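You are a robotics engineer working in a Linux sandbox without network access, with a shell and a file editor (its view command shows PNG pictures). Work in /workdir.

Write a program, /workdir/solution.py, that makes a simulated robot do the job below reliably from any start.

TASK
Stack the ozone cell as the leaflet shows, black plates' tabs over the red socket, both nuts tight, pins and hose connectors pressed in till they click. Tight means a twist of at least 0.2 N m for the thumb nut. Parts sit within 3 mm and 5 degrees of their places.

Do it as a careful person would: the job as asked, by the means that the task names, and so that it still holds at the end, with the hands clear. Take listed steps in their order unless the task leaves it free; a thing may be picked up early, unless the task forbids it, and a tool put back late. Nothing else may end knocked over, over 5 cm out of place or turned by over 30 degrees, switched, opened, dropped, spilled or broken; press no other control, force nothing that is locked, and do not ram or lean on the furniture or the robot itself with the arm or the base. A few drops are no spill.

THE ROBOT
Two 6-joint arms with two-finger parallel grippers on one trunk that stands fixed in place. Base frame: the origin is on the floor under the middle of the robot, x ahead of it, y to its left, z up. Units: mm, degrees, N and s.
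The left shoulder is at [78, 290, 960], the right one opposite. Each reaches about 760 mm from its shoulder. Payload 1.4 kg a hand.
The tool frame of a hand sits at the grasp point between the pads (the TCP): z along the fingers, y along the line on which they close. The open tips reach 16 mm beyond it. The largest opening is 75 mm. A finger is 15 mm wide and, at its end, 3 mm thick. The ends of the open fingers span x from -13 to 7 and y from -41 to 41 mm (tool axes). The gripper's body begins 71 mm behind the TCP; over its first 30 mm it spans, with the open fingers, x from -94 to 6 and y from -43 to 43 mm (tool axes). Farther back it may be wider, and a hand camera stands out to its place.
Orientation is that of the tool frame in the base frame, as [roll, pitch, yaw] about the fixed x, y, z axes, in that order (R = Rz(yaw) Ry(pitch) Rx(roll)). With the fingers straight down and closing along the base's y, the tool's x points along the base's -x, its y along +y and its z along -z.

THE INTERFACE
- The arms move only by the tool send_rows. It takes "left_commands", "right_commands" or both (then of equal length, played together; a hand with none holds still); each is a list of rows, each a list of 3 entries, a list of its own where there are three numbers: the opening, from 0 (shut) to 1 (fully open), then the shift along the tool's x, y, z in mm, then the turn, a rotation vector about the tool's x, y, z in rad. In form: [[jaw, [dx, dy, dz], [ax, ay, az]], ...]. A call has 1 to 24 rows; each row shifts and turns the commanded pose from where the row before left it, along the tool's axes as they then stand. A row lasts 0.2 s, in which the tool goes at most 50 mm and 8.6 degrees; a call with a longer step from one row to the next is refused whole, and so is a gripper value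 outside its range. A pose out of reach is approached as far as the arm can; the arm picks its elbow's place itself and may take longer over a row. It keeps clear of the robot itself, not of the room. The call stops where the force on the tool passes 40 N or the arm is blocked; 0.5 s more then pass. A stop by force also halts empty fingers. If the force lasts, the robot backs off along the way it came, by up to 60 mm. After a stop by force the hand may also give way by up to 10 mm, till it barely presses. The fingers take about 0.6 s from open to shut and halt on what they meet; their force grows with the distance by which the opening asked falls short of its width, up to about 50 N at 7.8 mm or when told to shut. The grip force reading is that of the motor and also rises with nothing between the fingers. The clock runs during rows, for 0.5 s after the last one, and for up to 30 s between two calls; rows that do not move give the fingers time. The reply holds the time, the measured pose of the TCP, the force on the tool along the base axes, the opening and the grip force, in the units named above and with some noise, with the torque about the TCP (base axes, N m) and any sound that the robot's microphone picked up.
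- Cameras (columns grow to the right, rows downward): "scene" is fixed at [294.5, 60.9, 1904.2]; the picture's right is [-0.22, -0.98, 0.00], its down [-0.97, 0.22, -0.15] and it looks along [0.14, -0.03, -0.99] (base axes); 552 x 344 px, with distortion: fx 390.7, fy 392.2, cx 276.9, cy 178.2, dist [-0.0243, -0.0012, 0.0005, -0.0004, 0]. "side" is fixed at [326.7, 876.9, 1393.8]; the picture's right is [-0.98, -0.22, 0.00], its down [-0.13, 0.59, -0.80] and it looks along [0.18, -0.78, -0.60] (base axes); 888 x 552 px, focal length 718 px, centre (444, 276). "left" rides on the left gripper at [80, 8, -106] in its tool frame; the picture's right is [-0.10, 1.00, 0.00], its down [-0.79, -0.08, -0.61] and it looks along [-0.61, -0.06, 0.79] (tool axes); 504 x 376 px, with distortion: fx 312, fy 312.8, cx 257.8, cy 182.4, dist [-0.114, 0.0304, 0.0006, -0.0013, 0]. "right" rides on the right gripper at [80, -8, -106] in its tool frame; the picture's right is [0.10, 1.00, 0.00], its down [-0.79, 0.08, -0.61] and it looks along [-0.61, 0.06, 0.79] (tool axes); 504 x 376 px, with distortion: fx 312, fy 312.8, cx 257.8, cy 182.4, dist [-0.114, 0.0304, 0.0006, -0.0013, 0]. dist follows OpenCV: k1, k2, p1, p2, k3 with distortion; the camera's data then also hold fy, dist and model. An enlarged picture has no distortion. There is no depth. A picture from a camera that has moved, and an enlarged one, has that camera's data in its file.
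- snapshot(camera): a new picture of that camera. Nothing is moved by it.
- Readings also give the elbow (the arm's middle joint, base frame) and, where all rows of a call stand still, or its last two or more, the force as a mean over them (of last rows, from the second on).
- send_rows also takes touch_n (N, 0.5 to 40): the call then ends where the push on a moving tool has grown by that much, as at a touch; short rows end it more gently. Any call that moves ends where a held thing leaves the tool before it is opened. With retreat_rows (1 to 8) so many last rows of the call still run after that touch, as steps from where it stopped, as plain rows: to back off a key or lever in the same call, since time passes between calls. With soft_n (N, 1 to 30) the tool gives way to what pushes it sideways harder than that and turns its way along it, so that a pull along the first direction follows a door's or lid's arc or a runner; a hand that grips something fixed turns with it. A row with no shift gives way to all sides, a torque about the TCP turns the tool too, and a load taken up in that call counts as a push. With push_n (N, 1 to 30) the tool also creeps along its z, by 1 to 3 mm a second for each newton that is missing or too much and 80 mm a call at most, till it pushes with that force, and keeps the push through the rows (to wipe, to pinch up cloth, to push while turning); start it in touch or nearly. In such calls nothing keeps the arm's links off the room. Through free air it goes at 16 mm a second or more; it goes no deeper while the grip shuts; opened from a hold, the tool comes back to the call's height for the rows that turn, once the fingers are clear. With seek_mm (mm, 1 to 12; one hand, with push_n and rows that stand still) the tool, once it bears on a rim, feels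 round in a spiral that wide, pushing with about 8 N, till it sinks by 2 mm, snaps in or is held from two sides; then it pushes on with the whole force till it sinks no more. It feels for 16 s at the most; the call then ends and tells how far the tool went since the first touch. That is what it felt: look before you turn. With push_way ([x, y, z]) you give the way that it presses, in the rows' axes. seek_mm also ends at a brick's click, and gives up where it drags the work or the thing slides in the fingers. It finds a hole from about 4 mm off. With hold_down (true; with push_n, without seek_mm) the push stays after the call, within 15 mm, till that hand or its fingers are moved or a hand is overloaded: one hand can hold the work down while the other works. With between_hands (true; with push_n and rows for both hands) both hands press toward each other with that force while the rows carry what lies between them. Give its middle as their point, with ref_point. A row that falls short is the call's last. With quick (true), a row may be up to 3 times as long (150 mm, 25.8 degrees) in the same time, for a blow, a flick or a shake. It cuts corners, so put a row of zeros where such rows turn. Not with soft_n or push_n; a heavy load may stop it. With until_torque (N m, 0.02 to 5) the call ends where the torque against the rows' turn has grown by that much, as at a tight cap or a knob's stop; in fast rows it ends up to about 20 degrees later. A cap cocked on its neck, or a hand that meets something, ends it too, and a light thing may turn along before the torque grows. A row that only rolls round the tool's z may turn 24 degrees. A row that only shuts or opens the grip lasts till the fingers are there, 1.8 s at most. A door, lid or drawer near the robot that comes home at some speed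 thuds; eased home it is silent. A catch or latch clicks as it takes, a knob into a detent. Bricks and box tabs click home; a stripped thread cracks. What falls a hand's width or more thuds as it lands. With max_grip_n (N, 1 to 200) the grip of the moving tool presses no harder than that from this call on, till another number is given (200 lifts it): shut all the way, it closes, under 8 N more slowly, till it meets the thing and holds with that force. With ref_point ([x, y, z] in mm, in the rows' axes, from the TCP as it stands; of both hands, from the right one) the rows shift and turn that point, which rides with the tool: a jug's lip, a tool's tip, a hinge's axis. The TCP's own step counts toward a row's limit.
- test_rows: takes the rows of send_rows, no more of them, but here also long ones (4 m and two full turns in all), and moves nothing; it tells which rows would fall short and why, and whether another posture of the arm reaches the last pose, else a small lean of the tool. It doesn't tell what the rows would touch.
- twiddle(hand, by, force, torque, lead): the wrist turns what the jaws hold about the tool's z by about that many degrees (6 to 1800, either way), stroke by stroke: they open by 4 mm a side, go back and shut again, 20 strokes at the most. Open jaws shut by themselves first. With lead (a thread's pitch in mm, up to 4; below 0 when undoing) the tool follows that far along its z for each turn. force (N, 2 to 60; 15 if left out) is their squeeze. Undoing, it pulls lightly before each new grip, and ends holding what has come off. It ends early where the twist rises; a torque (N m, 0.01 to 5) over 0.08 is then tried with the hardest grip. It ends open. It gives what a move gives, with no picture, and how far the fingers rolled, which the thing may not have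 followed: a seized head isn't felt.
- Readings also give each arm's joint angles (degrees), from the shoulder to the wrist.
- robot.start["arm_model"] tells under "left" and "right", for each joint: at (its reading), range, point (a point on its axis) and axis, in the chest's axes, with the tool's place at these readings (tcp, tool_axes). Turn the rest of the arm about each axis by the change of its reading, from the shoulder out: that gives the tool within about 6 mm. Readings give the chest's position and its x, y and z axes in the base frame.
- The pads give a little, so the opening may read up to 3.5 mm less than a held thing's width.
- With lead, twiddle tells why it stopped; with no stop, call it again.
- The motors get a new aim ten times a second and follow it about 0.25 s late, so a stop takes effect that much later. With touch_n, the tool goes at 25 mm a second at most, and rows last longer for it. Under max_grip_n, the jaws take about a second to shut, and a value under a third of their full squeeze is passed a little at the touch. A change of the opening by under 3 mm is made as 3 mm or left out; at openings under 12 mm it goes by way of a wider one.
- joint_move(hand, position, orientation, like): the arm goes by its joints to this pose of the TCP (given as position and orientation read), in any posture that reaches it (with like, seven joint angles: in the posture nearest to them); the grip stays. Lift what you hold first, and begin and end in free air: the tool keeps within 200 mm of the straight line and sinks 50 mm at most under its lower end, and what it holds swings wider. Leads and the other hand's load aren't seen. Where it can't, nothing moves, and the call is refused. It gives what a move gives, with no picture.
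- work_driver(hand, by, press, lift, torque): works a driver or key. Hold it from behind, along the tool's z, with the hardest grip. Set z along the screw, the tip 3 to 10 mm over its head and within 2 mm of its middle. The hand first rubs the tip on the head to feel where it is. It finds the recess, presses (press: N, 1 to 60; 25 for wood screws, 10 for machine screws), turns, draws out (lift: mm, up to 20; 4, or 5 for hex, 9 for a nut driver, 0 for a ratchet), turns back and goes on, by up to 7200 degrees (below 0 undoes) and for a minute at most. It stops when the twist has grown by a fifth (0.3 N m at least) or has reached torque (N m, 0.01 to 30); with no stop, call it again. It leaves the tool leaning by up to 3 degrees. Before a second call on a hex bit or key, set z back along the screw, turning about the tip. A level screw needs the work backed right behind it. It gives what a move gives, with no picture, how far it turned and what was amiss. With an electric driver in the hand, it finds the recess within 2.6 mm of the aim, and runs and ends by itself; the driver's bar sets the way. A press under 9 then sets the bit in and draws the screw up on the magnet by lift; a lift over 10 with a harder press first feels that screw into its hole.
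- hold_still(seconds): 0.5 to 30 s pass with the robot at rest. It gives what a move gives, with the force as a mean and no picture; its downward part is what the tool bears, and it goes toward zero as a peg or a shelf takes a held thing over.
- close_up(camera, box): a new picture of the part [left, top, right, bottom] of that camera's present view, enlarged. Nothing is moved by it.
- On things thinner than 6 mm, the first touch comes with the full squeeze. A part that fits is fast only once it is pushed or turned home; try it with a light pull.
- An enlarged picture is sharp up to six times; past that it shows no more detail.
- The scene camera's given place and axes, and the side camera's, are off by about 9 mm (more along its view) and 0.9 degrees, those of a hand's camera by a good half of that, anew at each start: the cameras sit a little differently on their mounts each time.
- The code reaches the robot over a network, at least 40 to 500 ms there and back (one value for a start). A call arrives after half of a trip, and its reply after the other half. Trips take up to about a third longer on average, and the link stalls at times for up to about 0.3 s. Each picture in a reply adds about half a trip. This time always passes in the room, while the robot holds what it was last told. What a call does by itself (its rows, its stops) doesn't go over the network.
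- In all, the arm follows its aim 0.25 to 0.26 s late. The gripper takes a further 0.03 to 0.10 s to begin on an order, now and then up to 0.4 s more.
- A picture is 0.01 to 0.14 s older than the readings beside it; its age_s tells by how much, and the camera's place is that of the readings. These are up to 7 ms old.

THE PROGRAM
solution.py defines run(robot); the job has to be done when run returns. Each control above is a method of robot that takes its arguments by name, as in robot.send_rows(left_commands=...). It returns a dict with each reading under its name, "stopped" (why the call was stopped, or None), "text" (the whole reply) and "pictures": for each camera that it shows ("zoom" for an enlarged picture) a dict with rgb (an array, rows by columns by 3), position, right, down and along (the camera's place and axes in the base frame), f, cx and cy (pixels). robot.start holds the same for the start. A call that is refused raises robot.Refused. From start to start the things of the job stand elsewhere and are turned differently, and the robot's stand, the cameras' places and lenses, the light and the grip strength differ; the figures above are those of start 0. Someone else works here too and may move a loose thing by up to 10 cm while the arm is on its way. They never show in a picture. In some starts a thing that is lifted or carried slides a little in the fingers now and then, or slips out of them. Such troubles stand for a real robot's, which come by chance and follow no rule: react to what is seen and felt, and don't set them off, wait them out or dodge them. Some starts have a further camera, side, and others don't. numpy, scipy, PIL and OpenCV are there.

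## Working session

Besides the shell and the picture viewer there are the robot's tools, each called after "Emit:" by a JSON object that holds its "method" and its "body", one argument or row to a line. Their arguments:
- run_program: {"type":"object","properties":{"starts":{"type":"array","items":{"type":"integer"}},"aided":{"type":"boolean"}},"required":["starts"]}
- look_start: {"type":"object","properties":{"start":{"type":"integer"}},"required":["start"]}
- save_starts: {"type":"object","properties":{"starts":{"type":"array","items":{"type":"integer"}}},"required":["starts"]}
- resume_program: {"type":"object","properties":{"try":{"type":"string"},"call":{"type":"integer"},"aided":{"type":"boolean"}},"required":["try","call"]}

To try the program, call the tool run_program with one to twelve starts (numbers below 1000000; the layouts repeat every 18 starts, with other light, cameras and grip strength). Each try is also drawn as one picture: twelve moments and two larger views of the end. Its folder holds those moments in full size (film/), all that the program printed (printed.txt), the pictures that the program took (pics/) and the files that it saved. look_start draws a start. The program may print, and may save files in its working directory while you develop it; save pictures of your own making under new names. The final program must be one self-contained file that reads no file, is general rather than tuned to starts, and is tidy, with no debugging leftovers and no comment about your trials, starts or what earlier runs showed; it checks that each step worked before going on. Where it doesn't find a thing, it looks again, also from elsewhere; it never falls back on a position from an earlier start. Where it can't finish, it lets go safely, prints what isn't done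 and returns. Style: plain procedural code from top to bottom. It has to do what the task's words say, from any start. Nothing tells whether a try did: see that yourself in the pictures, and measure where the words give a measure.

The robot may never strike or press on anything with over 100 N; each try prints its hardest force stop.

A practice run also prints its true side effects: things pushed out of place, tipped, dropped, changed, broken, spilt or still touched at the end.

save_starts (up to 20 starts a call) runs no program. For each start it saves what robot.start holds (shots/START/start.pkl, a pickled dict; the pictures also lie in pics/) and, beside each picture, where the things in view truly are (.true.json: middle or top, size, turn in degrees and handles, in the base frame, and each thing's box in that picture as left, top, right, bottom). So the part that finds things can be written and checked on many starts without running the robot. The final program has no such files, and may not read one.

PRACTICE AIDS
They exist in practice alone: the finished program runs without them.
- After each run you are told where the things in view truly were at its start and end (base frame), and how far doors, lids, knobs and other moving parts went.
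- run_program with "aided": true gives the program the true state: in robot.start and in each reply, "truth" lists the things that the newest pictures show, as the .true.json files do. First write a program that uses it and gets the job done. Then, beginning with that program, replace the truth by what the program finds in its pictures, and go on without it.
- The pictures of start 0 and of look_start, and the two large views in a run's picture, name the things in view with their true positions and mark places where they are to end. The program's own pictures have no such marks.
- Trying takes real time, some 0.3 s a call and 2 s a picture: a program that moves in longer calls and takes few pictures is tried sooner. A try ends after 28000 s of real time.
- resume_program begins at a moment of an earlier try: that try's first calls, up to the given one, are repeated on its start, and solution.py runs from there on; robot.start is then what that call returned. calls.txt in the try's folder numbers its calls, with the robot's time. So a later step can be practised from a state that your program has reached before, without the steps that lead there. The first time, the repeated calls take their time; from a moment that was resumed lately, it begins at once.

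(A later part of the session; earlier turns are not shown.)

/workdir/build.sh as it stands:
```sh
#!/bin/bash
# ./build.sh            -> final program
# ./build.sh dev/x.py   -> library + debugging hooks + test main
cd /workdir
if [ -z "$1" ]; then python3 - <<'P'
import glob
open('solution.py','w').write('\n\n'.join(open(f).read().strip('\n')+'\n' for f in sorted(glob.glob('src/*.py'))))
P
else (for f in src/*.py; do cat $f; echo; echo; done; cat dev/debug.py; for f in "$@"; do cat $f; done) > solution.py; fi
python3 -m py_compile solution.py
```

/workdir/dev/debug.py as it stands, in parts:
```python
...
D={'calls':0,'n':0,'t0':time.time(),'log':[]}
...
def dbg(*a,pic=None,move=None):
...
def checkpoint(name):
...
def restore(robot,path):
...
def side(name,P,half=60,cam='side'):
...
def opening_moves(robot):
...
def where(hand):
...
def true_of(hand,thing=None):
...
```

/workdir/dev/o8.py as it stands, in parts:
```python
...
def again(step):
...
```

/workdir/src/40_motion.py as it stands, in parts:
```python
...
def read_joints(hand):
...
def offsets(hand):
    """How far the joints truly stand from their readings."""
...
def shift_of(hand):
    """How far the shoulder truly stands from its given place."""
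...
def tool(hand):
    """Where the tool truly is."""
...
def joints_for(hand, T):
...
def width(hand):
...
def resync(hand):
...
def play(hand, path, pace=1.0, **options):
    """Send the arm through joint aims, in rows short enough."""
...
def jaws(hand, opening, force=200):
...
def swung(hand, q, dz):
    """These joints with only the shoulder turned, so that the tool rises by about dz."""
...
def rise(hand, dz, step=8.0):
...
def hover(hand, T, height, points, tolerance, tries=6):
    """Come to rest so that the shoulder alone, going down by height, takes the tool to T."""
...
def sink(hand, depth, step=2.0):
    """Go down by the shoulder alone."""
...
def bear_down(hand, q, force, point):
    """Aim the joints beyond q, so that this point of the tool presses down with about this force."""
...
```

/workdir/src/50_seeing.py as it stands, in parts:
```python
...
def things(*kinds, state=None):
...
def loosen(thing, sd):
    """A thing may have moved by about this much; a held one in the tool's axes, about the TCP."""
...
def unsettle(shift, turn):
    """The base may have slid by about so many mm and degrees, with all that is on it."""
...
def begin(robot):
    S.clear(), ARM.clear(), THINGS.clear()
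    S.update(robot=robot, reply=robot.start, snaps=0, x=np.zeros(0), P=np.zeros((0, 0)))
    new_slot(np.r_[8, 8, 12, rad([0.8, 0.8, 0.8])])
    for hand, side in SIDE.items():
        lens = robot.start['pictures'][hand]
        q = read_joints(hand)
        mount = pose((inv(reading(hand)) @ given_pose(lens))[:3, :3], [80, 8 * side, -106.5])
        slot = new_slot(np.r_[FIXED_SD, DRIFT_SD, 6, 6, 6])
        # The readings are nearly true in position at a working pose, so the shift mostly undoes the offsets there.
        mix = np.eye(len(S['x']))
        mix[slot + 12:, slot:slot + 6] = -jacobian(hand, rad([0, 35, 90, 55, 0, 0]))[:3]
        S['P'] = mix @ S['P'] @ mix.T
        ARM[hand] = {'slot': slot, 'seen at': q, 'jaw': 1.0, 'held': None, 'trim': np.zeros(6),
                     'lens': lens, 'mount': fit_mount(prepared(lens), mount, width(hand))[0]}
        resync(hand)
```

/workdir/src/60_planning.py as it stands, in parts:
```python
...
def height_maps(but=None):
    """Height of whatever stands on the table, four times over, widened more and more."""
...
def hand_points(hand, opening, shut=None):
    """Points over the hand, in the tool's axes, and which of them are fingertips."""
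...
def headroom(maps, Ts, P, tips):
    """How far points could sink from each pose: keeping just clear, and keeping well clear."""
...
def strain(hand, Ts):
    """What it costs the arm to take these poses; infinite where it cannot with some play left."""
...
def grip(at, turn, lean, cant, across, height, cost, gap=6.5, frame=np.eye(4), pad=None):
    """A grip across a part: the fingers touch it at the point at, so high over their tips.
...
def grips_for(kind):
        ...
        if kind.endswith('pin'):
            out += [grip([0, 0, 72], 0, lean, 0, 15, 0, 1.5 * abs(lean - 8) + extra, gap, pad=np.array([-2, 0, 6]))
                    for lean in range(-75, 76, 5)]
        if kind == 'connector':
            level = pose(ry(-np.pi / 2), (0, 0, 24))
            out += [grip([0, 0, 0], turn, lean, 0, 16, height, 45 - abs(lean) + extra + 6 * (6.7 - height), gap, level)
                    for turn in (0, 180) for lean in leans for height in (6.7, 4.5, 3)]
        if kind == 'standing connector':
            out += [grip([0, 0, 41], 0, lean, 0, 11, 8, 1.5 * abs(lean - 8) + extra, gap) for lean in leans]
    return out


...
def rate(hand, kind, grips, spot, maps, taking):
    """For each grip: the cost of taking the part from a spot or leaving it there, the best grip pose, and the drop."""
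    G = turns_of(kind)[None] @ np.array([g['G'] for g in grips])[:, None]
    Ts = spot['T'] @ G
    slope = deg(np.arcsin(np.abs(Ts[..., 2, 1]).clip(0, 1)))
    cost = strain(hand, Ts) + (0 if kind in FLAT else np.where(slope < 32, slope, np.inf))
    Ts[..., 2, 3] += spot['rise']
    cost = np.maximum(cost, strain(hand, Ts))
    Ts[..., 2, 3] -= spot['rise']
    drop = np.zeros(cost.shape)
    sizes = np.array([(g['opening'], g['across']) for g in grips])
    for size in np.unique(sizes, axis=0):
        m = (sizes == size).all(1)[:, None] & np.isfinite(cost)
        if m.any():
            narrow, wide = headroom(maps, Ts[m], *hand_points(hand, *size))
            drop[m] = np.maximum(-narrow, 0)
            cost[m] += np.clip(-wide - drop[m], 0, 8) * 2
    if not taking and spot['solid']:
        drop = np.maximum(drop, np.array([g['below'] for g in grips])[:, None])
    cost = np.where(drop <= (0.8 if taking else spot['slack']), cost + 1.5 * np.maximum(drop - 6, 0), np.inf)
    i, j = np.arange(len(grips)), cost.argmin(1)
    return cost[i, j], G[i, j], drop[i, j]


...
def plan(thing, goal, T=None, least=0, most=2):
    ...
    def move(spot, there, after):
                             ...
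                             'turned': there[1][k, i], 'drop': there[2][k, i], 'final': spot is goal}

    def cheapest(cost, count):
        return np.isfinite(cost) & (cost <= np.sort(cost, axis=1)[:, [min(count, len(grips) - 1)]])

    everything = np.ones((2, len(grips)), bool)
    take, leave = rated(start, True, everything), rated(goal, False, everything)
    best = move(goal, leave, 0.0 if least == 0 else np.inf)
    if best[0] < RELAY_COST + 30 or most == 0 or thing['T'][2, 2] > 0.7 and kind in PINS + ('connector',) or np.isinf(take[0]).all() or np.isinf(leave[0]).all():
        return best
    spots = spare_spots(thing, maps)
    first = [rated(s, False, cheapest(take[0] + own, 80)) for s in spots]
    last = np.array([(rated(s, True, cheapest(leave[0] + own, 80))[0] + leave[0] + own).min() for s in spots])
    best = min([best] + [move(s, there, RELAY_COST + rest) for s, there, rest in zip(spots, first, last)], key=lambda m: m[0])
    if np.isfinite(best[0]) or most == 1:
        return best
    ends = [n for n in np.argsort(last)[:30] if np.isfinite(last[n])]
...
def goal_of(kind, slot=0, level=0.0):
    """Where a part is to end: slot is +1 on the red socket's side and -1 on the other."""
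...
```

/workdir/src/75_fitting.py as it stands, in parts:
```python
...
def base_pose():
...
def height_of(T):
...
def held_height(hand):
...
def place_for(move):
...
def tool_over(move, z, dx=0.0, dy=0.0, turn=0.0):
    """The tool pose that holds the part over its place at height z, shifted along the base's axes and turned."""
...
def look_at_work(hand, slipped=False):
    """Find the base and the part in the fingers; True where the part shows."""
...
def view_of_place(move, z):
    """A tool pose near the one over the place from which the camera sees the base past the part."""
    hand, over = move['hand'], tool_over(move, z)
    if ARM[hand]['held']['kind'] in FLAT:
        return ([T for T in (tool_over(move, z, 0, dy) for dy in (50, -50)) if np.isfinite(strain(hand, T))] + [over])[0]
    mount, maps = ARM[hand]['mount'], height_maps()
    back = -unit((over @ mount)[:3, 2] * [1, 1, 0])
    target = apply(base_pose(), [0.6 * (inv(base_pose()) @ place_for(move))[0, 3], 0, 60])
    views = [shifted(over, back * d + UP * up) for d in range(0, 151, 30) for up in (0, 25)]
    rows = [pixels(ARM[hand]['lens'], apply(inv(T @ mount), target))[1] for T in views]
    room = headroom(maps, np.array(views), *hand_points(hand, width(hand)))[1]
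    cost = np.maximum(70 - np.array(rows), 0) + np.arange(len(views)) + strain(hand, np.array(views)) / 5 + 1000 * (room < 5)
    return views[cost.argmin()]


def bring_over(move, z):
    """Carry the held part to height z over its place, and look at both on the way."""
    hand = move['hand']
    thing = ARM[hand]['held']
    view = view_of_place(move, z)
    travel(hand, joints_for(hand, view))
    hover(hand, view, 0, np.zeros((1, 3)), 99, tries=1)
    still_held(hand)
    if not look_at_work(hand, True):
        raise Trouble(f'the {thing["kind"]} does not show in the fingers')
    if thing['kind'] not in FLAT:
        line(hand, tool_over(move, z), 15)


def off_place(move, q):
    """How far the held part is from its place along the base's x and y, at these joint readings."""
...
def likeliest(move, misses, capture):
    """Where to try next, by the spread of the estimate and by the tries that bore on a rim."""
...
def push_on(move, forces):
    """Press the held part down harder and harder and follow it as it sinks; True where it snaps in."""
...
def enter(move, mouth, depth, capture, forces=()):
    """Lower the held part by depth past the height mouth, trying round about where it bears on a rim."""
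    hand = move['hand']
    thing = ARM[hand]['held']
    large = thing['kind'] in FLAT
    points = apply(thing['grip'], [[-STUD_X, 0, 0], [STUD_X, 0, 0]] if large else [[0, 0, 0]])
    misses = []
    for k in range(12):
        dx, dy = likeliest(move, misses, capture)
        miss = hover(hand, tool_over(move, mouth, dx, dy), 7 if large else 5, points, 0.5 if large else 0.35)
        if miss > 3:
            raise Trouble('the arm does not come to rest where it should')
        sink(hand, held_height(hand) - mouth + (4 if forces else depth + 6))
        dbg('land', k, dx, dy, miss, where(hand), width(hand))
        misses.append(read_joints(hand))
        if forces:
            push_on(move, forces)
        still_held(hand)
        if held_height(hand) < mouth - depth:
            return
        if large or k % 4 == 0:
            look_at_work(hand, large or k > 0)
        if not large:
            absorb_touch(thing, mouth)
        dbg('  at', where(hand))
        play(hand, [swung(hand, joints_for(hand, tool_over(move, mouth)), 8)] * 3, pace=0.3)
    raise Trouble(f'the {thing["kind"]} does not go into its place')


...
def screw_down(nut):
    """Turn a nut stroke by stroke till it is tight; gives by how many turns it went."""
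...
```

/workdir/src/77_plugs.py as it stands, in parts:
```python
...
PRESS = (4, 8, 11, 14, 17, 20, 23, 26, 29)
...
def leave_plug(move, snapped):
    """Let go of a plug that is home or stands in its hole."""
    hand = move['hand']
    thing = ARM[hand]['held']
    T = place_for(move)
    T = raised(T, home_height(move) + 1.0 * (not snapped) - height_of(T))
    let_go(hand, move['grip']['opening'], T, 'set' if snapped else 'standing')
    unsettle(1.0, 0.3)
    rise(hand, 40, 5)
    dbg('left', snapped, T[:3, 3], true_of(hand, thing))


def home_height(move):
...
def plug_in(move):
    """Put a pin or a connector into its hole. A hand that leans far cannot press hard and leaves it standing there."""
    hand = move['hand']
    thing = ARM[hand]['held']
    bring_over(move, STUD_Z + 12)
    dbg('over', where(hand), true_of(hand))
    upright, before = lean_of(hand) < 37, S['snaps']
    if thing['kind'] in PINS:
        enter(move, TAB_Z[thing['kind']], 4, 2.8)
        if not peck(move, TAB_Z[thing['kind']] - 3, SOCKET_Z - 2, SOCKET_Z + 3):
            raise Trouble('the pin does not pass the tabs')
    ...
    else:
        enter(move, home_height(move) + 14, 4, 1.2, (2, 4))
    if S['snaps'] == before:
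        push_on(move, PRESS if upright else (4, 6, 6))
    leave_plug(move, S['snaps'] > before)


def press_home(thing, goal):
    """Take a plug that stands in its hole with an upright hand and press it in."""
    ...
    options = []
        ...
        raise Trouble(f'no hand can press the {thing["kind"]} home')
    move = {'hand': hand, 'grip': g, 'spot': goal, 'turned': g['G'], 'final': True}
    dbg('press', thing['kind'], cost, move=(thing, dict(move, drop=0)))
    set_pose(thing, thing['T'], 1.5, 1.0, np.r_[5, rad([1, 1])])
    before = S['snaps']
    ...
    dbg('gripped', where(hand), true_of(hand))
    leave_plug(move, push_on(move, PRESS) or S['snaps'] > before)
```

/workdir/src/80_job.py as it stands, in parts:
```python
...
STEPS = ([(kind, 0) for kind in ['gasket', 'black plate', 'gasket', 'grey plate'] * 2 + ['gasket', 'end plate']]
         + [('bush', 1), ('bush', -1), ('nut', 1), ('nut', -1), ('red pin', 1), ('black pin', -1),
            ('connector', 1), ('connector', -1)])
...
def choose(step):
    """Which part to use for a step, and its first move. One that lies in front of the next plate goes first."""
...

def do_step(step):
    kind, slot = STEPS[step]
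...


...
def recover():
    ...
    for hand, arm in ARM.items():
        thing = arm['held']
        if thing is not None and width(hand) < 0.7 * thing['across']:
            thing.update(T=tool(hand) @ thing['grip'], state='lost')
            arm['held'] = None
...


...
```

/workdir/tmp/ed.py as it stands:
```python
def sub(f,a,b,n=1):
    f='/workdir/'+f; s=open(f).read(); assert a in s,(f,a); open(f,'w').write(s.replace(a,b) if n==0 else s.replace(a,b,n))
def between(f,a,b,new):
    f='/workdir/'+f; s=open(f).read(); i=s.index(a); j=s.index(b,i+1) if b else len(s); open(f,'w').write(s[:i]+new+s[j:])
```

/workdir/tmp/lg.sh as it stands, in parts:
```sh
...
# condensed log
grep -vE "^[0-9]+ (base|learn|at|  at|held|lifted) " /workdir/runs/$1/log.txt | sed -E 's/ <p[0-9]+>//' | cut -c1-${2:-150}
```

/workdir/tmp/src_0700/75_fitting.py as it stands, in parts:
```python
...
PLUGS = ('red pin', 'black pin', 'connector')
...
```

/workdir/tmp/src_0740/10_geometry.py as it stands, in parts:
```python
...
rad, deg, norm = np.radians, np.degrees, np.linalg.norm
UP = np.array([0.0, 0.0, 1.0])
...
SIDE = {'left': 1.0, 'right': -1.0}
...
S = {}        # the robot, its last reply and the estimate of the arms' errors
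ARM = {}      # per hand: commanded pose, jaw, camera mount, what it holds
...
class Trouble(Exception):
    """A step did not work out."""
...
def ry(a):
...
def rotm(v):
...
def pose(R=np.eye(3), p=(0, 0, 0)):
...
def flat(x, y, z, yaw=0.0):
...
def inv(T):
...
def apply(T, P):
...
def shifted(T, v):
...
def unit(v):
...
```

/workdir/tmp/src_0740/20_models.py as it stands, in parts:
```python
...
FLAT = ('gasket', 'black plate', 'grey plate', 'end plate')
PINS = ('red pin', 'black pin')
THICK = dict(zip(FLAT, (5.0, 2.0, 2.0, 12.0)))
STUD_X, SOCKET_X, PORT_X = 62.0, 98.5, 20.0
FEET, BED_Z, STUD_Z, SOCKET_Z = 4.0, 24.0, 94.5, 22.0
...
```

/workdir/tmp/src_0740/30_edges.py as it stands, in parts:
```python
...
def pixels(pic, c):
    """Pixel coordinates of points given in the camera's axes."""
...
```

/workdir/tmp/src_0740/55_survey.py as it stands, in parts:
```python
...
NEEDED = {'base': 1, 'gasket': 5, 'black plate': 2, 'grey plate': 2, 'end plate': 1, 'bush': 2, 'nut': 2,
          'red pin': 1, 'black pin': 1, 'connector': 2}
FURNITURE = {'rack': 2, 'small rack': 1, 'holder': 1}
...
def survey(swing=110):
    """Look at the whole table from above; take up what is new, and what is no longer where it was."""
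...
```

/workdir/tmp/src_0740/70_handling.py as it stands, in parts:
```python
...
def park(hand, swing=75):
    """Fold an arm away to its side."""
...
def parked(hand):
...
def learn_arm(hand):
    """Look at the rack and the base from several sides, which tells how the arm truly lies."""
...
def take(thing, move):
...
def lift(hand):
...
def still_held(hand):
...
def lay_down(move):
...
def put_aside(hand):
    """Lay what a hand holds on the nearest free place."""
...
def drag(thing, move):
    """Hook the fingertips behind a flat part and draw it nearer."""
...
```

View /workdir/tmp/m.png

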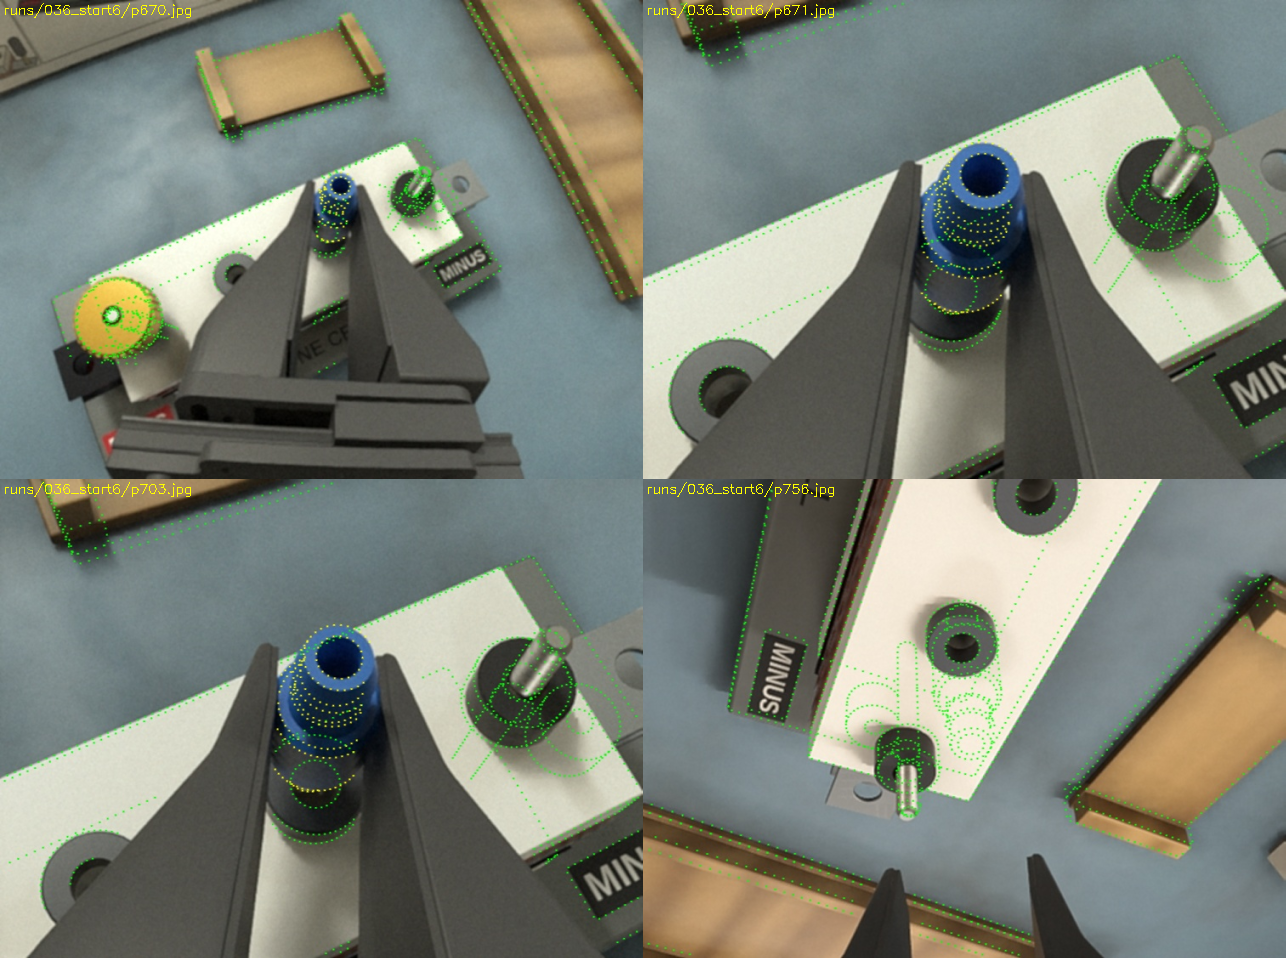

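```bash
cd /workdir; cat > dev/n10.py <<'E'
def wiggle(move, force, amp):
    hand=move['hand']; tip=ARM[hand]['held']['grip'][:3,3]; off=off_place(move,read_joints(hand)); G=ARM[hand]['held']['grip']
    for v in ([0,1,0],[0,-1,0],None,[1,0,0],[-1,0,0],None):
        T=tool_over(move,held_height(hand),*off); p=apply(T,tip)
        if v is not None:
            y=unit(T[:3,1]*[1,1,0]); ax=y*v[1]+np.cross(y,UP)*v[0]; R=rotm(ax*rad(amp)); T=pose(R@T[:3,:3],p-R@T[:3,:3]@tip)
        bear_down(hand,joints_for(hand,T),force,tip); dbg(' wig',force,v,where(hand),true_of(hand) if v is None else '')
def plug_in(move):
    hand=move['hand']; thing=ARM[hand]['held']; tip=lambda:thing['grip'][:3,3]
    bring_over(move,STUD_Z+12); dbg('over',where(hand),true_of(hand)); mouth=home_height(move)+14
    misses=[]
    for k in range(6):
        dx,dy=likeliest(move,misses,1.2)
        hover(hand,tool_over(move,mouth,dx,dy),5,tip()[None],0.35); sink(hand,held_height(hand)-mouth+4)
        dbg('land',k,dx,dy,where(hand),true_of(hand)); misses.append(read_joints(hand)); side('l%d'%k,place_for(move)[:3,3]+UP*15,22)
        push_on(move,(2,4)); dbg('after',where(hand),true_of(hand)); side('m%d'%k,place_for(move)[:3,3]+UP*15,22)
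        if held_height(hand)<mouth-2: break
        play(hand,[swung(hand,joints_for(hand,tool_over(move,mouth)),8)]*3,pace=0.3)
    wiggle(move,4,4); side('w',place_for(move)[:3,3]+UP*15,22)
    off=off_place(move,read_joints(hand))
    try:
        for f in (6,8,10,12,13,14,16):
            bear_down(hand,joints_for(hand,tool_over(move,held_height(hand),*off)),f,tip()); dbg('push',f,where(hand),true_of(hand))
            if S['snaps']: break
        bear_down(hand,joints_for(hand,tool_over(move,held_height(hand),*off)),0,tip())
    except Stopped: pass
    dbg('end',where(hand),true_of(hand)); side('e',place_for(move)[:3,3]+UP*15,22); checkpoint('in')
    leave_plug(move,S['snaps']>0)
@guarded
def run(robot):
    restore(robot,'026_start6/ck_tight'); D.update(limit=300,aided=True,real=900); S['reply']=robot.start
    for t in things('bush'): p=(inv(base_pose())@t['T'])[0,3]; t['T']=base_pose()@flat(np.sign(p)*STUD_X,0,69)
    S['nut']['T']=base_pose()@flat(STUD_X,0,78); S['nut']['state']='set'
    for h in SIDE:
        if not parked(h):
            resync(h); ARM[h]['held']=None; jaws(h,45); rise(h,40)
    for t in things('end plate'): loosen(t,[.5,.5,1,0,0,.005])
    unsettle(1,0.3)
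    S['in work']=max(things('connector'),key=lambda t:t['T'][0,3])
    for t in things('connector'):
        if t is not S['in work']: t['state']='standing'
    do_step(17)
E
python3 - <<'P'
import sys; sys.path.insert(0,'/workdir/tmp')
import os; os.chdir('/workdir')
from ed import *
sub('src/77_plugs.py',"'turned': g['G'], 'final': True}","'turned': inv(goal['T']) @ thing['T'] @ g['G'], 'final': True}")
P
./build.sh dev/n10.py
```

```text
(no output)
```

Emit:
{"method": "resume_program", "body": {
  "try": "026_start6",
  "call": 507,
  "aided": true
}}

```text
start 6: the program ran to its end; ended at 1577 s after 99 calls; force stops 0; side effects: cell tail is still touched; picture: runs/037_start6/film.png
truly, at the start (base frame, mm): cell gasket middle [362.0, 343.0, 759.0], turned -84.0 degrees; anode plate middle [525.0, 378.0, 758.0], turned -84.0 degrees; cell gasket middle [444.0, 352.0, 759.0], turned -84.0 degrees; cathode plate middle [608.0, 387.0, 758.0], turned -84.0 degrees; cell gasket middle [412.0, -215.0, 759.0], turned -101.0 degrees; anode plate middle [660.0, -245.0, 758.0], turned -101.0 degrees; cell gasket middle [494.0, -231.0, 759.0], turned -101.0 degrees; cathode plate middle [578.0, -229.0, 758.0], turned -101.0 degrees; cell gasket middle [632.0, -29.0, 759.0], turned -95.0 degrees; end plate middle [623.0, 142.0, 749.0], turned -84.0 degrees; spacer bush middle [365.0, 169.0, 745.0], turned 177.0 degrees; spacer bush middle [442.0, -108.0, 745.0], turned 106.0 degrees; thumb nut middle [379.0, -49.0, 748.0], turned 164.0 degrees; hose connector middle [701.0, -331.0, 748.0], turned -51.0 degrees; red terminal pin middle [533.0, -397.0, 787.0], turned 172.0 degrees; thumb nut middle [372.0, 4.0, 748.0], turned 96.0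 degrees
truly, at the end (base frame, mm): cell gasket middle [501.0, 40.0, 784.0], turned 90.0 degrees; anode plate middle [499.0, 58.0, 774.0], turned -90.0 degrees; cell gasket middle [501.0, 40.0, 770.0], turned 90.0 degrees; cathode plate middle [499.0, 22.0, 795.0], turned 90.0 degrees; cell gasket middle [500.0, 40.0, 791.0], turned -90.0 degrees; anode plate middle [500.0, 57.0, 787.0], turned -90.0 degrees; cell gasket middle [501.0, 40.0, 777.0], turned -90.0 degrees; cathode plate middle [500.0, 23.0, 781.0], turned 90.0 degrees; cell gasket middle [500.0, 39.0, 798.0], turned -90.0 degrees; end plate middle [500.0, 40.0, 809.0], turned -90.0 degrees; spacer bush middle [499.0, 102.0, 817.0], turned -137.0 degrees; spacer bush middle [500.0, -22.0, 818.0], turned 91.0 degrees; thumb nut middle [500.0, 102.0, 830.0], turned -174.0 degrees; hose connector middle [500.0, 20.0, 831.0], turned -166.0 degrees; red terminal pin middle [533.0, -397.0, 787.0], turned 172.0 degrees; thumb nut middle [372.0, 4.0, 748.0], turned 96.0 degrees
EXC
```

```bash
cd /workdir; grep -vE "stops so far: [0-9]+$" runs/037_start6/log.txt | sed -E 's/ <p[0-9]+>//' | grep -vE "^[0-9]+ (near|tip|at|push [02] )" | cut -c1-150 | head -70
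```

```text
509 move 17 connector [687.7 -313. 748.2] r[w16 38/15>40/0 d0]@431,-115,748
516 look connector (0.80 269 1.95) [689.5 -313. 746.1]
522 down 1.00 [1.4 0.4 1. ] (-0.40 0.80 3.20)
528 base (end plate base) (0.54 251 1.02) [-0.4 0.3 0.1 1. -2.4 -0.4]
529 held connector (0.71 0.72) 413 [1.4 0.2 -1.3 0.2 0.9 0.3] 14.3
533 move 17 connector [431.7 -118.6 748. ] l[w16 45/0>-45/0 d0]
540 look connector (0.58 267 1.02) [431.4 -121.6 748. ]
546 down 1.32 [-0.1 -1. 1.3] (-2.00 2.10 4.10)
553 base (end plate base) (0.94 159 1.28) [-0.5 -0.5 0.9 0.8 -3.8 2.5]
554 held connector (0.65 0.66) 352 [-0.6 -0.6 0.6 -0.4 -0.6 -0.5] 14.3
556 over [-22. -0.5 107.4] tilt[0.4 0.8] F[0.7 0.4 -0. ] TRUE [499. 17. 876.] tilt 1 err [1.1 0.3 -2.1]
562 land 0 0.00 0.00 [-19. -0.1 73. ] tilt[-0.3 0.3] F[-0.2 0.9 0.4] TRUE [499. 20. 842.] tilt 1 err [0.7 -0.1 -2.6]
565 push 4 [-20.2 0.1 67.7] tilt[0.1 -0.2] F[-0.9 0.1 4.7]
567 after [-19.6 -0.5 69. ] tilt[0. 0.] F[0. 0.9 1.4] TRUE [500. 20. 838.] tilt 1 err [0.1 -0.5 -2.5]
569 wig 4 (0 1 0) [-21.1 0.6 67.8] tilt[-1.6 3.2] F[-0.4 1.1 4.9] 
570 wig 4 (0 -1 0) [-20.3 -0.2 67.7] tilt[1.5 -3. ] F[-0.7 0.7 3.2] 
572 wig 4 None [-20.7 0.5 67. ] tilt[0.2 -0.1] F[-0.8 1.1 5.1] TRUE [500. 20. 837.] tilt 1 err [-0.8 -1.6 -3.5]
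573 wig 4 (1 0 0) [-20.1 -0.2 67.4] tilt[2.9 2. ] F[-1.7 -1.3 3.6] 
574 wig 4 (-1 0 0) [-20.7 0.5 67.3] tilt[-3.6 -2.1] F[1.7 2. 4.7] 
576 wig 4 None [-19.9 -0.1 67.7] tilt[-0.2 -0.1] F[-2.7 0.1 3.8] TRUE [500. 20. 837.] tilt 1 err [-0.2 -0.9 -2.9]
579 push 6 [-21.3 1. 66.4] tilt[0. -0.2] F[-0.9 -0.7 3.1] TRUE [500. 20. 837.] tilt 1 err [-1.3 -2.3 -4.1]
581 push 8 [-21.3 1.5 62.2] tilt[0.7 -0.5] F[0.3 0. 6.3] TRUE [500. 20. 834.] tilt 0 err [-1.6 -2. -5.3]
583 push 10 [-21.6 2. 59.9] tilt[0.6 -0.7] F[1.6 1.4 11.9] TRUE [500. 20. 833.] tilt 0 err [-2.1 -2.4 -6.6]
585 push 12 [-21.5 2. 58.5] tilt[0.5 -0.7] F[-1.1 0.9 12.6] TRUE [500. 20. 832.] tilt 0 err [-2.1 -2.3 -7. ]
587 push 13 [-21. 1.8 57.7] tilt[0.3 -0.4] F[0.5 1.5 15. ] TRUE [500. 20. 832.] tilt 1 err [-2. -1.9 -7.9]
589 push 14 [-21. 1.8 56.8] tilt[-0.1 -0.2] F[0.3 1.2 15.6] TRUE [500. 20. 831.] tilt 1 err [-2.2 -2. -7.7]
591 push 16 [-21. 2. 56.1] tilt[0.1 -0.2] F[0.1 1.3 18.5] TRUE [500. 20. 831.] tilt 1 err [-2.4 -2. -8.4]
593 end [-20. -0.7 62.3] tilt[-0.3 1.4] F[-0.8 1.8 3. ] TRUE [499. 20. 831.] tilt 2 err [0.7 -1.1 -2.2]
594 CK in clock 1547.2 real 214
597 left False [499.5 18.9 806.2] TRUE [500. 20. 831.] tilt 2 err [-0.5 -1. -1.8]
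597 press connector 18.0 l[w11 20/0>20/0 d0]
602 look connector (0.63 248 2.11) [500.6 18.8 805.5]
605 down 0.68 [0.4 0.6 0.7] (-0.20 0.00 -0.40)
606 EXC Traceback (most recent call last): File "solution.py", line 2241, in run try: f(robot) ~^^^^^^^ File "solution.py", line 2296, in run do_step(
606 CK exc clock 1576.5 real 236
```

```bash
cd /workdir; tail -1 runs/037_start6/log.txt | cut -c1-900
```

```text
606 CK exc clock 1576.5 real 236
```

```bash
cd /workdir; tail -2 runs/037_start6/log.txt | head -1 | cut -c1-900
```

```text
606 EXC Traceback (most recent call last): File "solution.py", line 2241, in run try: f(robot) ~^^^^^^^ File "solution.py", line 2296, in run do_step(17) ~~~~~~~^^^^ File "solution.py", line 2137, in do_step press_home(thing, move['spot']) ~~~~~~~~~~^^^^^^^^^^^^^^^^^^^^^ File "solution.py", line 2090, in press_home take(thing, move) ~~~~^^^^^^^^^^^^^ File "solution.py", line 1679, in take raise Trouble(f'the fingers missed the {thing["kind"]}') <run_path>.Trouble: the fingers missed the connector
```

```bash
cd /workdir; python3 - <<'P'
import sys; sys.path.insert(0,'tmp')
from ed import *
between('src/75_fitting.py',"    mount, maps = ARM[hand]['mount'], height_maps()","def bring_over(",'''    mount, maps = ARM[hand]['mount'], height_maps()
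    back = -unit((over @ mount)[:3, 2] * [1, 1, 0])
    target = apply(base_pose(), [0.6 * (inv(base_pose()) @ place_for(move))[0, 3], 0, 60])
    excess = max(deg(np.arcsin(-over[2, 0])) - 30, 0)
    ways = [(d, up, a) for d in range(0, 151, 30) for up in (0, 25) for a in np.arange(0, excess + 1, 10)]
    views = np.array([shifted(over @ pose(ry(rad(a))), back * d + UP * up) for d, up, a in ways])
    rows = np.array([pixels(ARM[hand]['lens'], apply(inv(T @ mount), target))[1] for T in views])
    room = headroom(maps, views, *hand_points(hand, width(hand)))[1]
    cost = np.maximum(70 - rows, 0) + np.array(ways) @ [0.07, 0.04, -0.5] + strain(hand, views) / 5 + 1000 * (room < 5)
    return views[cost.argmin()]


''')
sub('src/75_fitting.py','''        if forces:
            push_on(move, forces)
        still_held(hand)
        if held_height(hand) < mouth - depth:
            return
        if large or k % 4 == 0:
            look_at_work(hand, large or k > 0)
''','''        start = held_height(hand) if forces else mouth
        if forces:
            push_on(move, forces)
        still_held(hand)
        if held_height(hand) < max(start, mouth - 3) - depth:
            return
        if large or k % 3 == 0:
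            look_at_work(hand, large or k > 0)
''')
sub('src/77_plugs.py',"home_height(move) + 1.0 * (not snapped) - height_of(T)","home_height(move) + (0 if snapped else 1 if thing['kind'] in PINS else 3) - height_of(T)")
sub('src/77_plugs.py',"enter(move, home_height(move) + 14, 4, 1.2, (2, 4))","enter(move, home_height(move) + 14, 3.5, 1.2, (3, 6, 8))")
sub('src/77_plugs.py',"PRESS if upright else (4, 6, 6))","PRESS if upright else PRESS[:3] if thing['kind'] in PINS else (6, 10, 12, 14))")
sub('src/77_plugs.py',"np.r_[5, rad([1, 1])])","np.r_[2, rad([1, 1])])")
sub('src/60_planning.py',"grip([0, 0, 41], 0, lean, 0, 11, 8, 1.5 * abs(lean - 8) + extra, gap)","grip([0, 0, 42], 0, lean, 0, 12.8, 6.5, 1.5 * abs(lean - 3) + extra, gap)")
sub('src/60_planning.py','''    Ts[..., 2, 3] -= spot['rise']
''','''    Ts[..., 2, 3] -= spot['rise']
    if 'host' in spot:
        cost = cost + 1.5 * np.maximum(deg(np.arcsin(-Ts[..., 2, 0].clip(-1, 1))) - 40, 0)
''')
between('src/80_job.py',"def do_step(",None,'''def bring(step):
    """Bring a part to its place, by way of other places where one grip does not do; gives the last move."""
    kind, slot = STEPS[step]
    for _ in range(6):
        thing, move = choose(step)
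        S['in work'] = thing
        dbg('move', step, kind, thing['T'][:3, 3], move=(thing, move))
        if 'hook' in move:
            drag(thing, move)
            continue
        take(thing, move)
        lift(move['hand'])
        if move['final']:
            (plug_in if kind in PLUGS else onto_the_thread if kind == 'nut' else over_the_studs)(move)
            return thing
        lay_down(move)
    raise Trouble(f'the {kind} does not get to its place')


def do_step(step):
    """Do what is left of a step."""
    kind, slot = STEPS[step]
    if step not in S['placed']:
        S['placed'][step] = bring(step)
    thing = S['placed'][step]
    if kind == 'nut':
        for nut in [thing] + [t for t in things('nut', state='set') if t is not thing]:
            screw_down(nut)
    if thing['state'] == 'standing':
        press_home(thing, goal_of(kind, slot))


def get_clear(hand):
    """Take a hand up from the work, and put down what it still holds."""
    arm = ARM[hand]
    thing = arm['held']
    if thing is not None and (width(hand) < 0.7 * thing['across'] or thing in S['placed'].values()):
        placed = any(t is thing for t in S['placed'].values())
        thing.update(T=thing['home'] if placed else tool(hand) @ thing['grip'], state='standing' if placed else 'lost')
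        arm['held'] = None
    if arm['held'] is None and arm['jaw'] == 0 and width(hand) > 4:
        jaws(hand, width(hand) + 10)
    arm.update(trim=np.zeros(6), push=np.zeros(6))
    if not parked(hand):
        rise(hand, 60)
    if arm['held'] is not None:
        put_aside(hand)


def recover(count):
    """After a mishap: get the hands clear and look at everything again."""
    for hand in SIDE:
        for _ in range(3):
            try:
                get_clear(hand)
                break
            except Trouble as trouble:
                dbg('TROUBLE clearing', trouble)
    survey(110 if count % 2 else 135)


def attempt(action, *arguments):
    """Do something, and start it anew after each mishap, a few times over."""
    for count in range(6):
        try:
            if count:
                recover(count)
            return action(*arguments)
        except Trouble as trouble:
            print('Trying again:', trouble)
            dbg('TROUBLE', trouble)
    raise Trouble('too many mishaps in a row')


def look_round():
    if not things('base'):
        survey()
    if not things('base') or not things('rack'):
        raise Trouble('the cell base and the racks are not found')
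    for hand in SIDE:
        if not ARM[hand]['learnt']:
            learn_arm(hand)


def run(robot):
    begin(robot)
    done = 0
    try:
        attempt(look_round)
        for step in range(len(STEPS)):
            attempt(do_step, step)
            done += 1
    except (Trouble, robot.Refused) as trouble:
        print(f'Stopped: {trouble}. Not done:', ', '.join(kind for kind, _ in STEPS[done:]))
    for hand in SIDE:
        try:
            get_clear(hand)
            park(hand)
        except (Trouble, robot.Refused) as trouble:
            print(f'The {hand} hand is not clear:', trouble)
''')
sub('src/80_job.py',"(width(hand) < 0.7 * thing['across'] or thing in S['placed'].values()):\n        placed = any(t is thing for t in S['placed'].values())\n","(placed or width(hand) < 0.7 * thing['across']):\n")
sub('src/80_job.py',"    thing = arm['held']\n    if thing is not None","    thing = arm['held']\n    placed = any(t is thing for t in S['placed'].values())\n    if thing is not None")
sub('src/20_models.py',"PINS = ('red pin', 'black pin')","PINS = ('red pin', 'black pin')\nPLUGS = PINS + ('connector',)")
sub('src/60_planning.py',"kind in PINS + ('connector',)","kind in PLUGS")
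sub('src/50_seeing.py',"snaps=0, x=","snaps=0, placed={}, x=")
sub('src/50_seeing.py',"'held': None, 'trim'","'held': None, 'learnt': False, 'trim'")
sub('src/77_plugs.py','''    leave_plug(move, push_on(move, PRESS) or S['snaps'] > before)
''','''    leave_plug(move, push_on(move, PRESS) or S['snaps'] > before)
    if thing['state'] != 'set':
        raise Trouble(f'the {thing["kind"]} has not clicked')
''')
P
grep -hE " (set|low|ledge|land [1-9]|TROUBLE|TEXT)" runs/022_start*/log.txt | sed -E 's/ <p[0-9]+>//' | cut -c1-110 | grep -E " set " | awk '{$1="";print}' | paste - - | head -24;  grep -hE "TROUBLE|thud|left the tool" runs/022_start*/log.txt | cut -c1-120
```

```text
 set 0.91 [0.9 -0.4 -0. -0.3 0.3 -178.8]	 set 0.76 [0.7 0.4 1.3 -0. 0.5 -0.1]
 set 0.99 [-0.1 -0.4 0.1 0.7 0.2 -0.2]	 set 0.88 [-0.6 -0.2 0.6 0.2 -0.2 0.2]
 set 1.00 [0.5 -0.8 0.1 -0.3 0.1 -179.1]	 set 0.87 [0.5 0.3 0.2 -0.3 0.2 0. ]
 set 0.99 [0.3 0.1 0.3 0.6 0.2 0.2]	 set 0.83 [-0.1 1. 1.3 0.1 1. 0.1]
 set 0.99 [0.9 0.5 0.6 0.2 0.1 178.8]	 set 0.00 [0. 0. 0. 0. 0. -0.]
 set 0.98 [0.5 -0.6 1.4 0.2 1.2 -178.9]	 set 0.96 [0. 0.6 -0.2 -0. 0.2 0. ]
 set 0.96 [0.4 -0.6 0.2 -0.1 -0.2 -0. ]	 set 0.76 [-0.4 0.3 0.5 0.4 -0.1 -0.1]
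 set 0.97 [0. -0.9 0.9 0. -1.1 179. ]	 set 0.84 [1. -0.3 -0.3 -0.2 -0.1 -0.1]
 set 0.97 [0.4 -0.1 0.2 -0.2 -0.1 0. ]	 set 0.75 [1.3 -0.6 0.7 0.5 0.1 -0. ]
 set 0.91 [-0.2 -0.3 0.4 1.2 -0.1 -0.1]	 set 0.95 [0.1 0.1 0.1 -0.2 -0.1 -0.1]
 set 0.58 [-1.1 1.2 -5.4 -0.6 -1.4 -44.7]	 set 0.86 [0.2 0.1 -0.3 -0.5 0.4 -104.5]
 set 0.98 [1.1 -0.4 0.2 -0.2 0.1 -178.7]	 set 0.83 [-0. 0.2 0.9 -0.1 0.5 0.5]
 set 0.97 [0.7 -0.5 0.4 -0. -0. -0.1]	 set 0.81 [-0.4 0.5 0.8 0.3 -0.1 -0.5]
 set 1.00 [0. 0. 0.3 -0.2 0.4 -178.8]	 set 0.88 [1.1 0.4 0.3 -0.2 -0. -0.1]
 set 0.97 [0.6 -1.1 0.4 0. -0.1 -0.1]	 set 0.79 [-0. -0.4 1.2 -0.1 -0.4 0.1]
 set 0.00 [0. 0. 0. 0. 0. 0.]	
95 TROUBLE the fingers do not get down beside the gasket
113 TROUBLE the fingers do not get down beside the gasket
171 TROUBLE the grey plate is not where it was
194 TEXT stopped in row 4 (left hand): the held thing left the tool; the commanded pose is now the measured one
194 TROUBLE the left arm was stopped: stopped in row 4 (left hand): the held thing left the tool; the commanded pose is 
295 TROUBLE the black plate is not where it was
405 TROUBLE the gasket does not go over the studs
461 TROUBLE the grey plate is not where it was
508 TROUBLE no gasket can be reached
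517 TROUBLE no gasket can be reached
522 TROUBLE no gasket can be reached
527 TROUBLE no gasket can be reached
82 TROUBLE the gasket is not where it was
165 TROUBLE the gasket does not go over the studs
188 TROUBLE the gasket is not where it was
204 TROUBLE the gasket is not where it was
282 TROUBLE no end plate can be reached
294 TROUBLE no end plate can be reached
301 TROUBLE no end plate can be reached
308 TROUBLE no end plate can be reached
```

```bash
cd /workdir; cat dev/o6.py | head -40; cat > dev/s1.py <<'E'
_tiles=overhead_tiles
def overhead_tiles():
    t=_tiles(); pickle.dump({'tiles':[{k:v for k,v in p.items() if k not in('gx','gy','free','screens')} for p in t],'x':S['x'][:6]},open('survey%03d.pkl'%D['calls'],'wb')); return t
@guarded
def run(robot):
    opening_moves(robot)
    dbg({k:len(things(k))-n for k,n in dict(NEEDED,**FURNITURE).items() if len(things(k))!=n})
    for h in SIDE: dbg(h,deg(offsets(h)),shift_of(h),ARM[h]['mount'][:3,3])
E
./build.sh dev/s1.py
```

```text
exec(open('/workdir/dev/o3.py').read().split("if __name__")[0])
np.set_printoptions(precision=0,suppress=True,linewidth=200)
def park(h,s): pass
def world(s):
    global overhead_tiles
    tiles=load_survey(s); overhead_tiles=lambda:tiles
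    for h in SIDE: ARM[h]={'slot':new_slot(np.r_[FIXED_SD,DRIFT_SD,6,6,6]),'held':None}
    survey()
    # bring onto the truth
    tr=[np.array(t['centre']) for t in truth(s) if t['name']=='cell gasket']
    A=np.array([t['T'][:3,3] for t in things('gasket')]); Bp=np.array([min(tr,key=lambda c:norm(c-a)) for a in A])
    M=cv2.estimateAffinePartial2D(A[:,:2].copy(),Bp[:,:2].copy(),method=cv2.LMEDS)[0]; a=np.arctan2(M[1,0],M[0,0])
    for t in THINGS:
        t['T']=pose(rz(a)@t['T'][:3,:3],np.r_[M@np.r_[t['T'][:2,3],1],t['T'][2,3]])
    pickle.dump((dict(S),THINGS,ARM),open(f'tmp/w{s}.pkl','wb'))
if __name__=='__main__':
  for s in SS:
    t0=time.time(); world(s); c=collections.Counter(t['kind'] for t in THINGS)
    er=[]
    for t in truth(s):
        k={'spacer bush':'bush','thumb nut':'nut','hose connector':'connector','red terminal pin':'red pin','end plate':'end plate'}.get(t['name'])
        if k=='connector': er.append('yaw%d'%t['yaw'])
        if k and things(k): er.append('%s %.0f'%(k[:3],min(norm((middle_of(k,u['T'])-t['centre'])[:2]) for u in things(k))))
    print(s,'%.0fs'%(time.time()-t0),{k:c[k] for k,n in dict(NEEDED,**FURNITURE).items() if c[k]!=n},*er,[(middle_of('connector',u['T']),round(deg(np.arctan2(*u['T'][1::-1,2])))) for u in things('connector')],S['easel'][:,1].max().round())
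    m=height_maps()[0]; cv2.imwrite(f'tmp/h{s:02d}.png',((m-730)*3).clip(0,255).astype(np.uint8)[600:100:-1,1100:130:-1])
```

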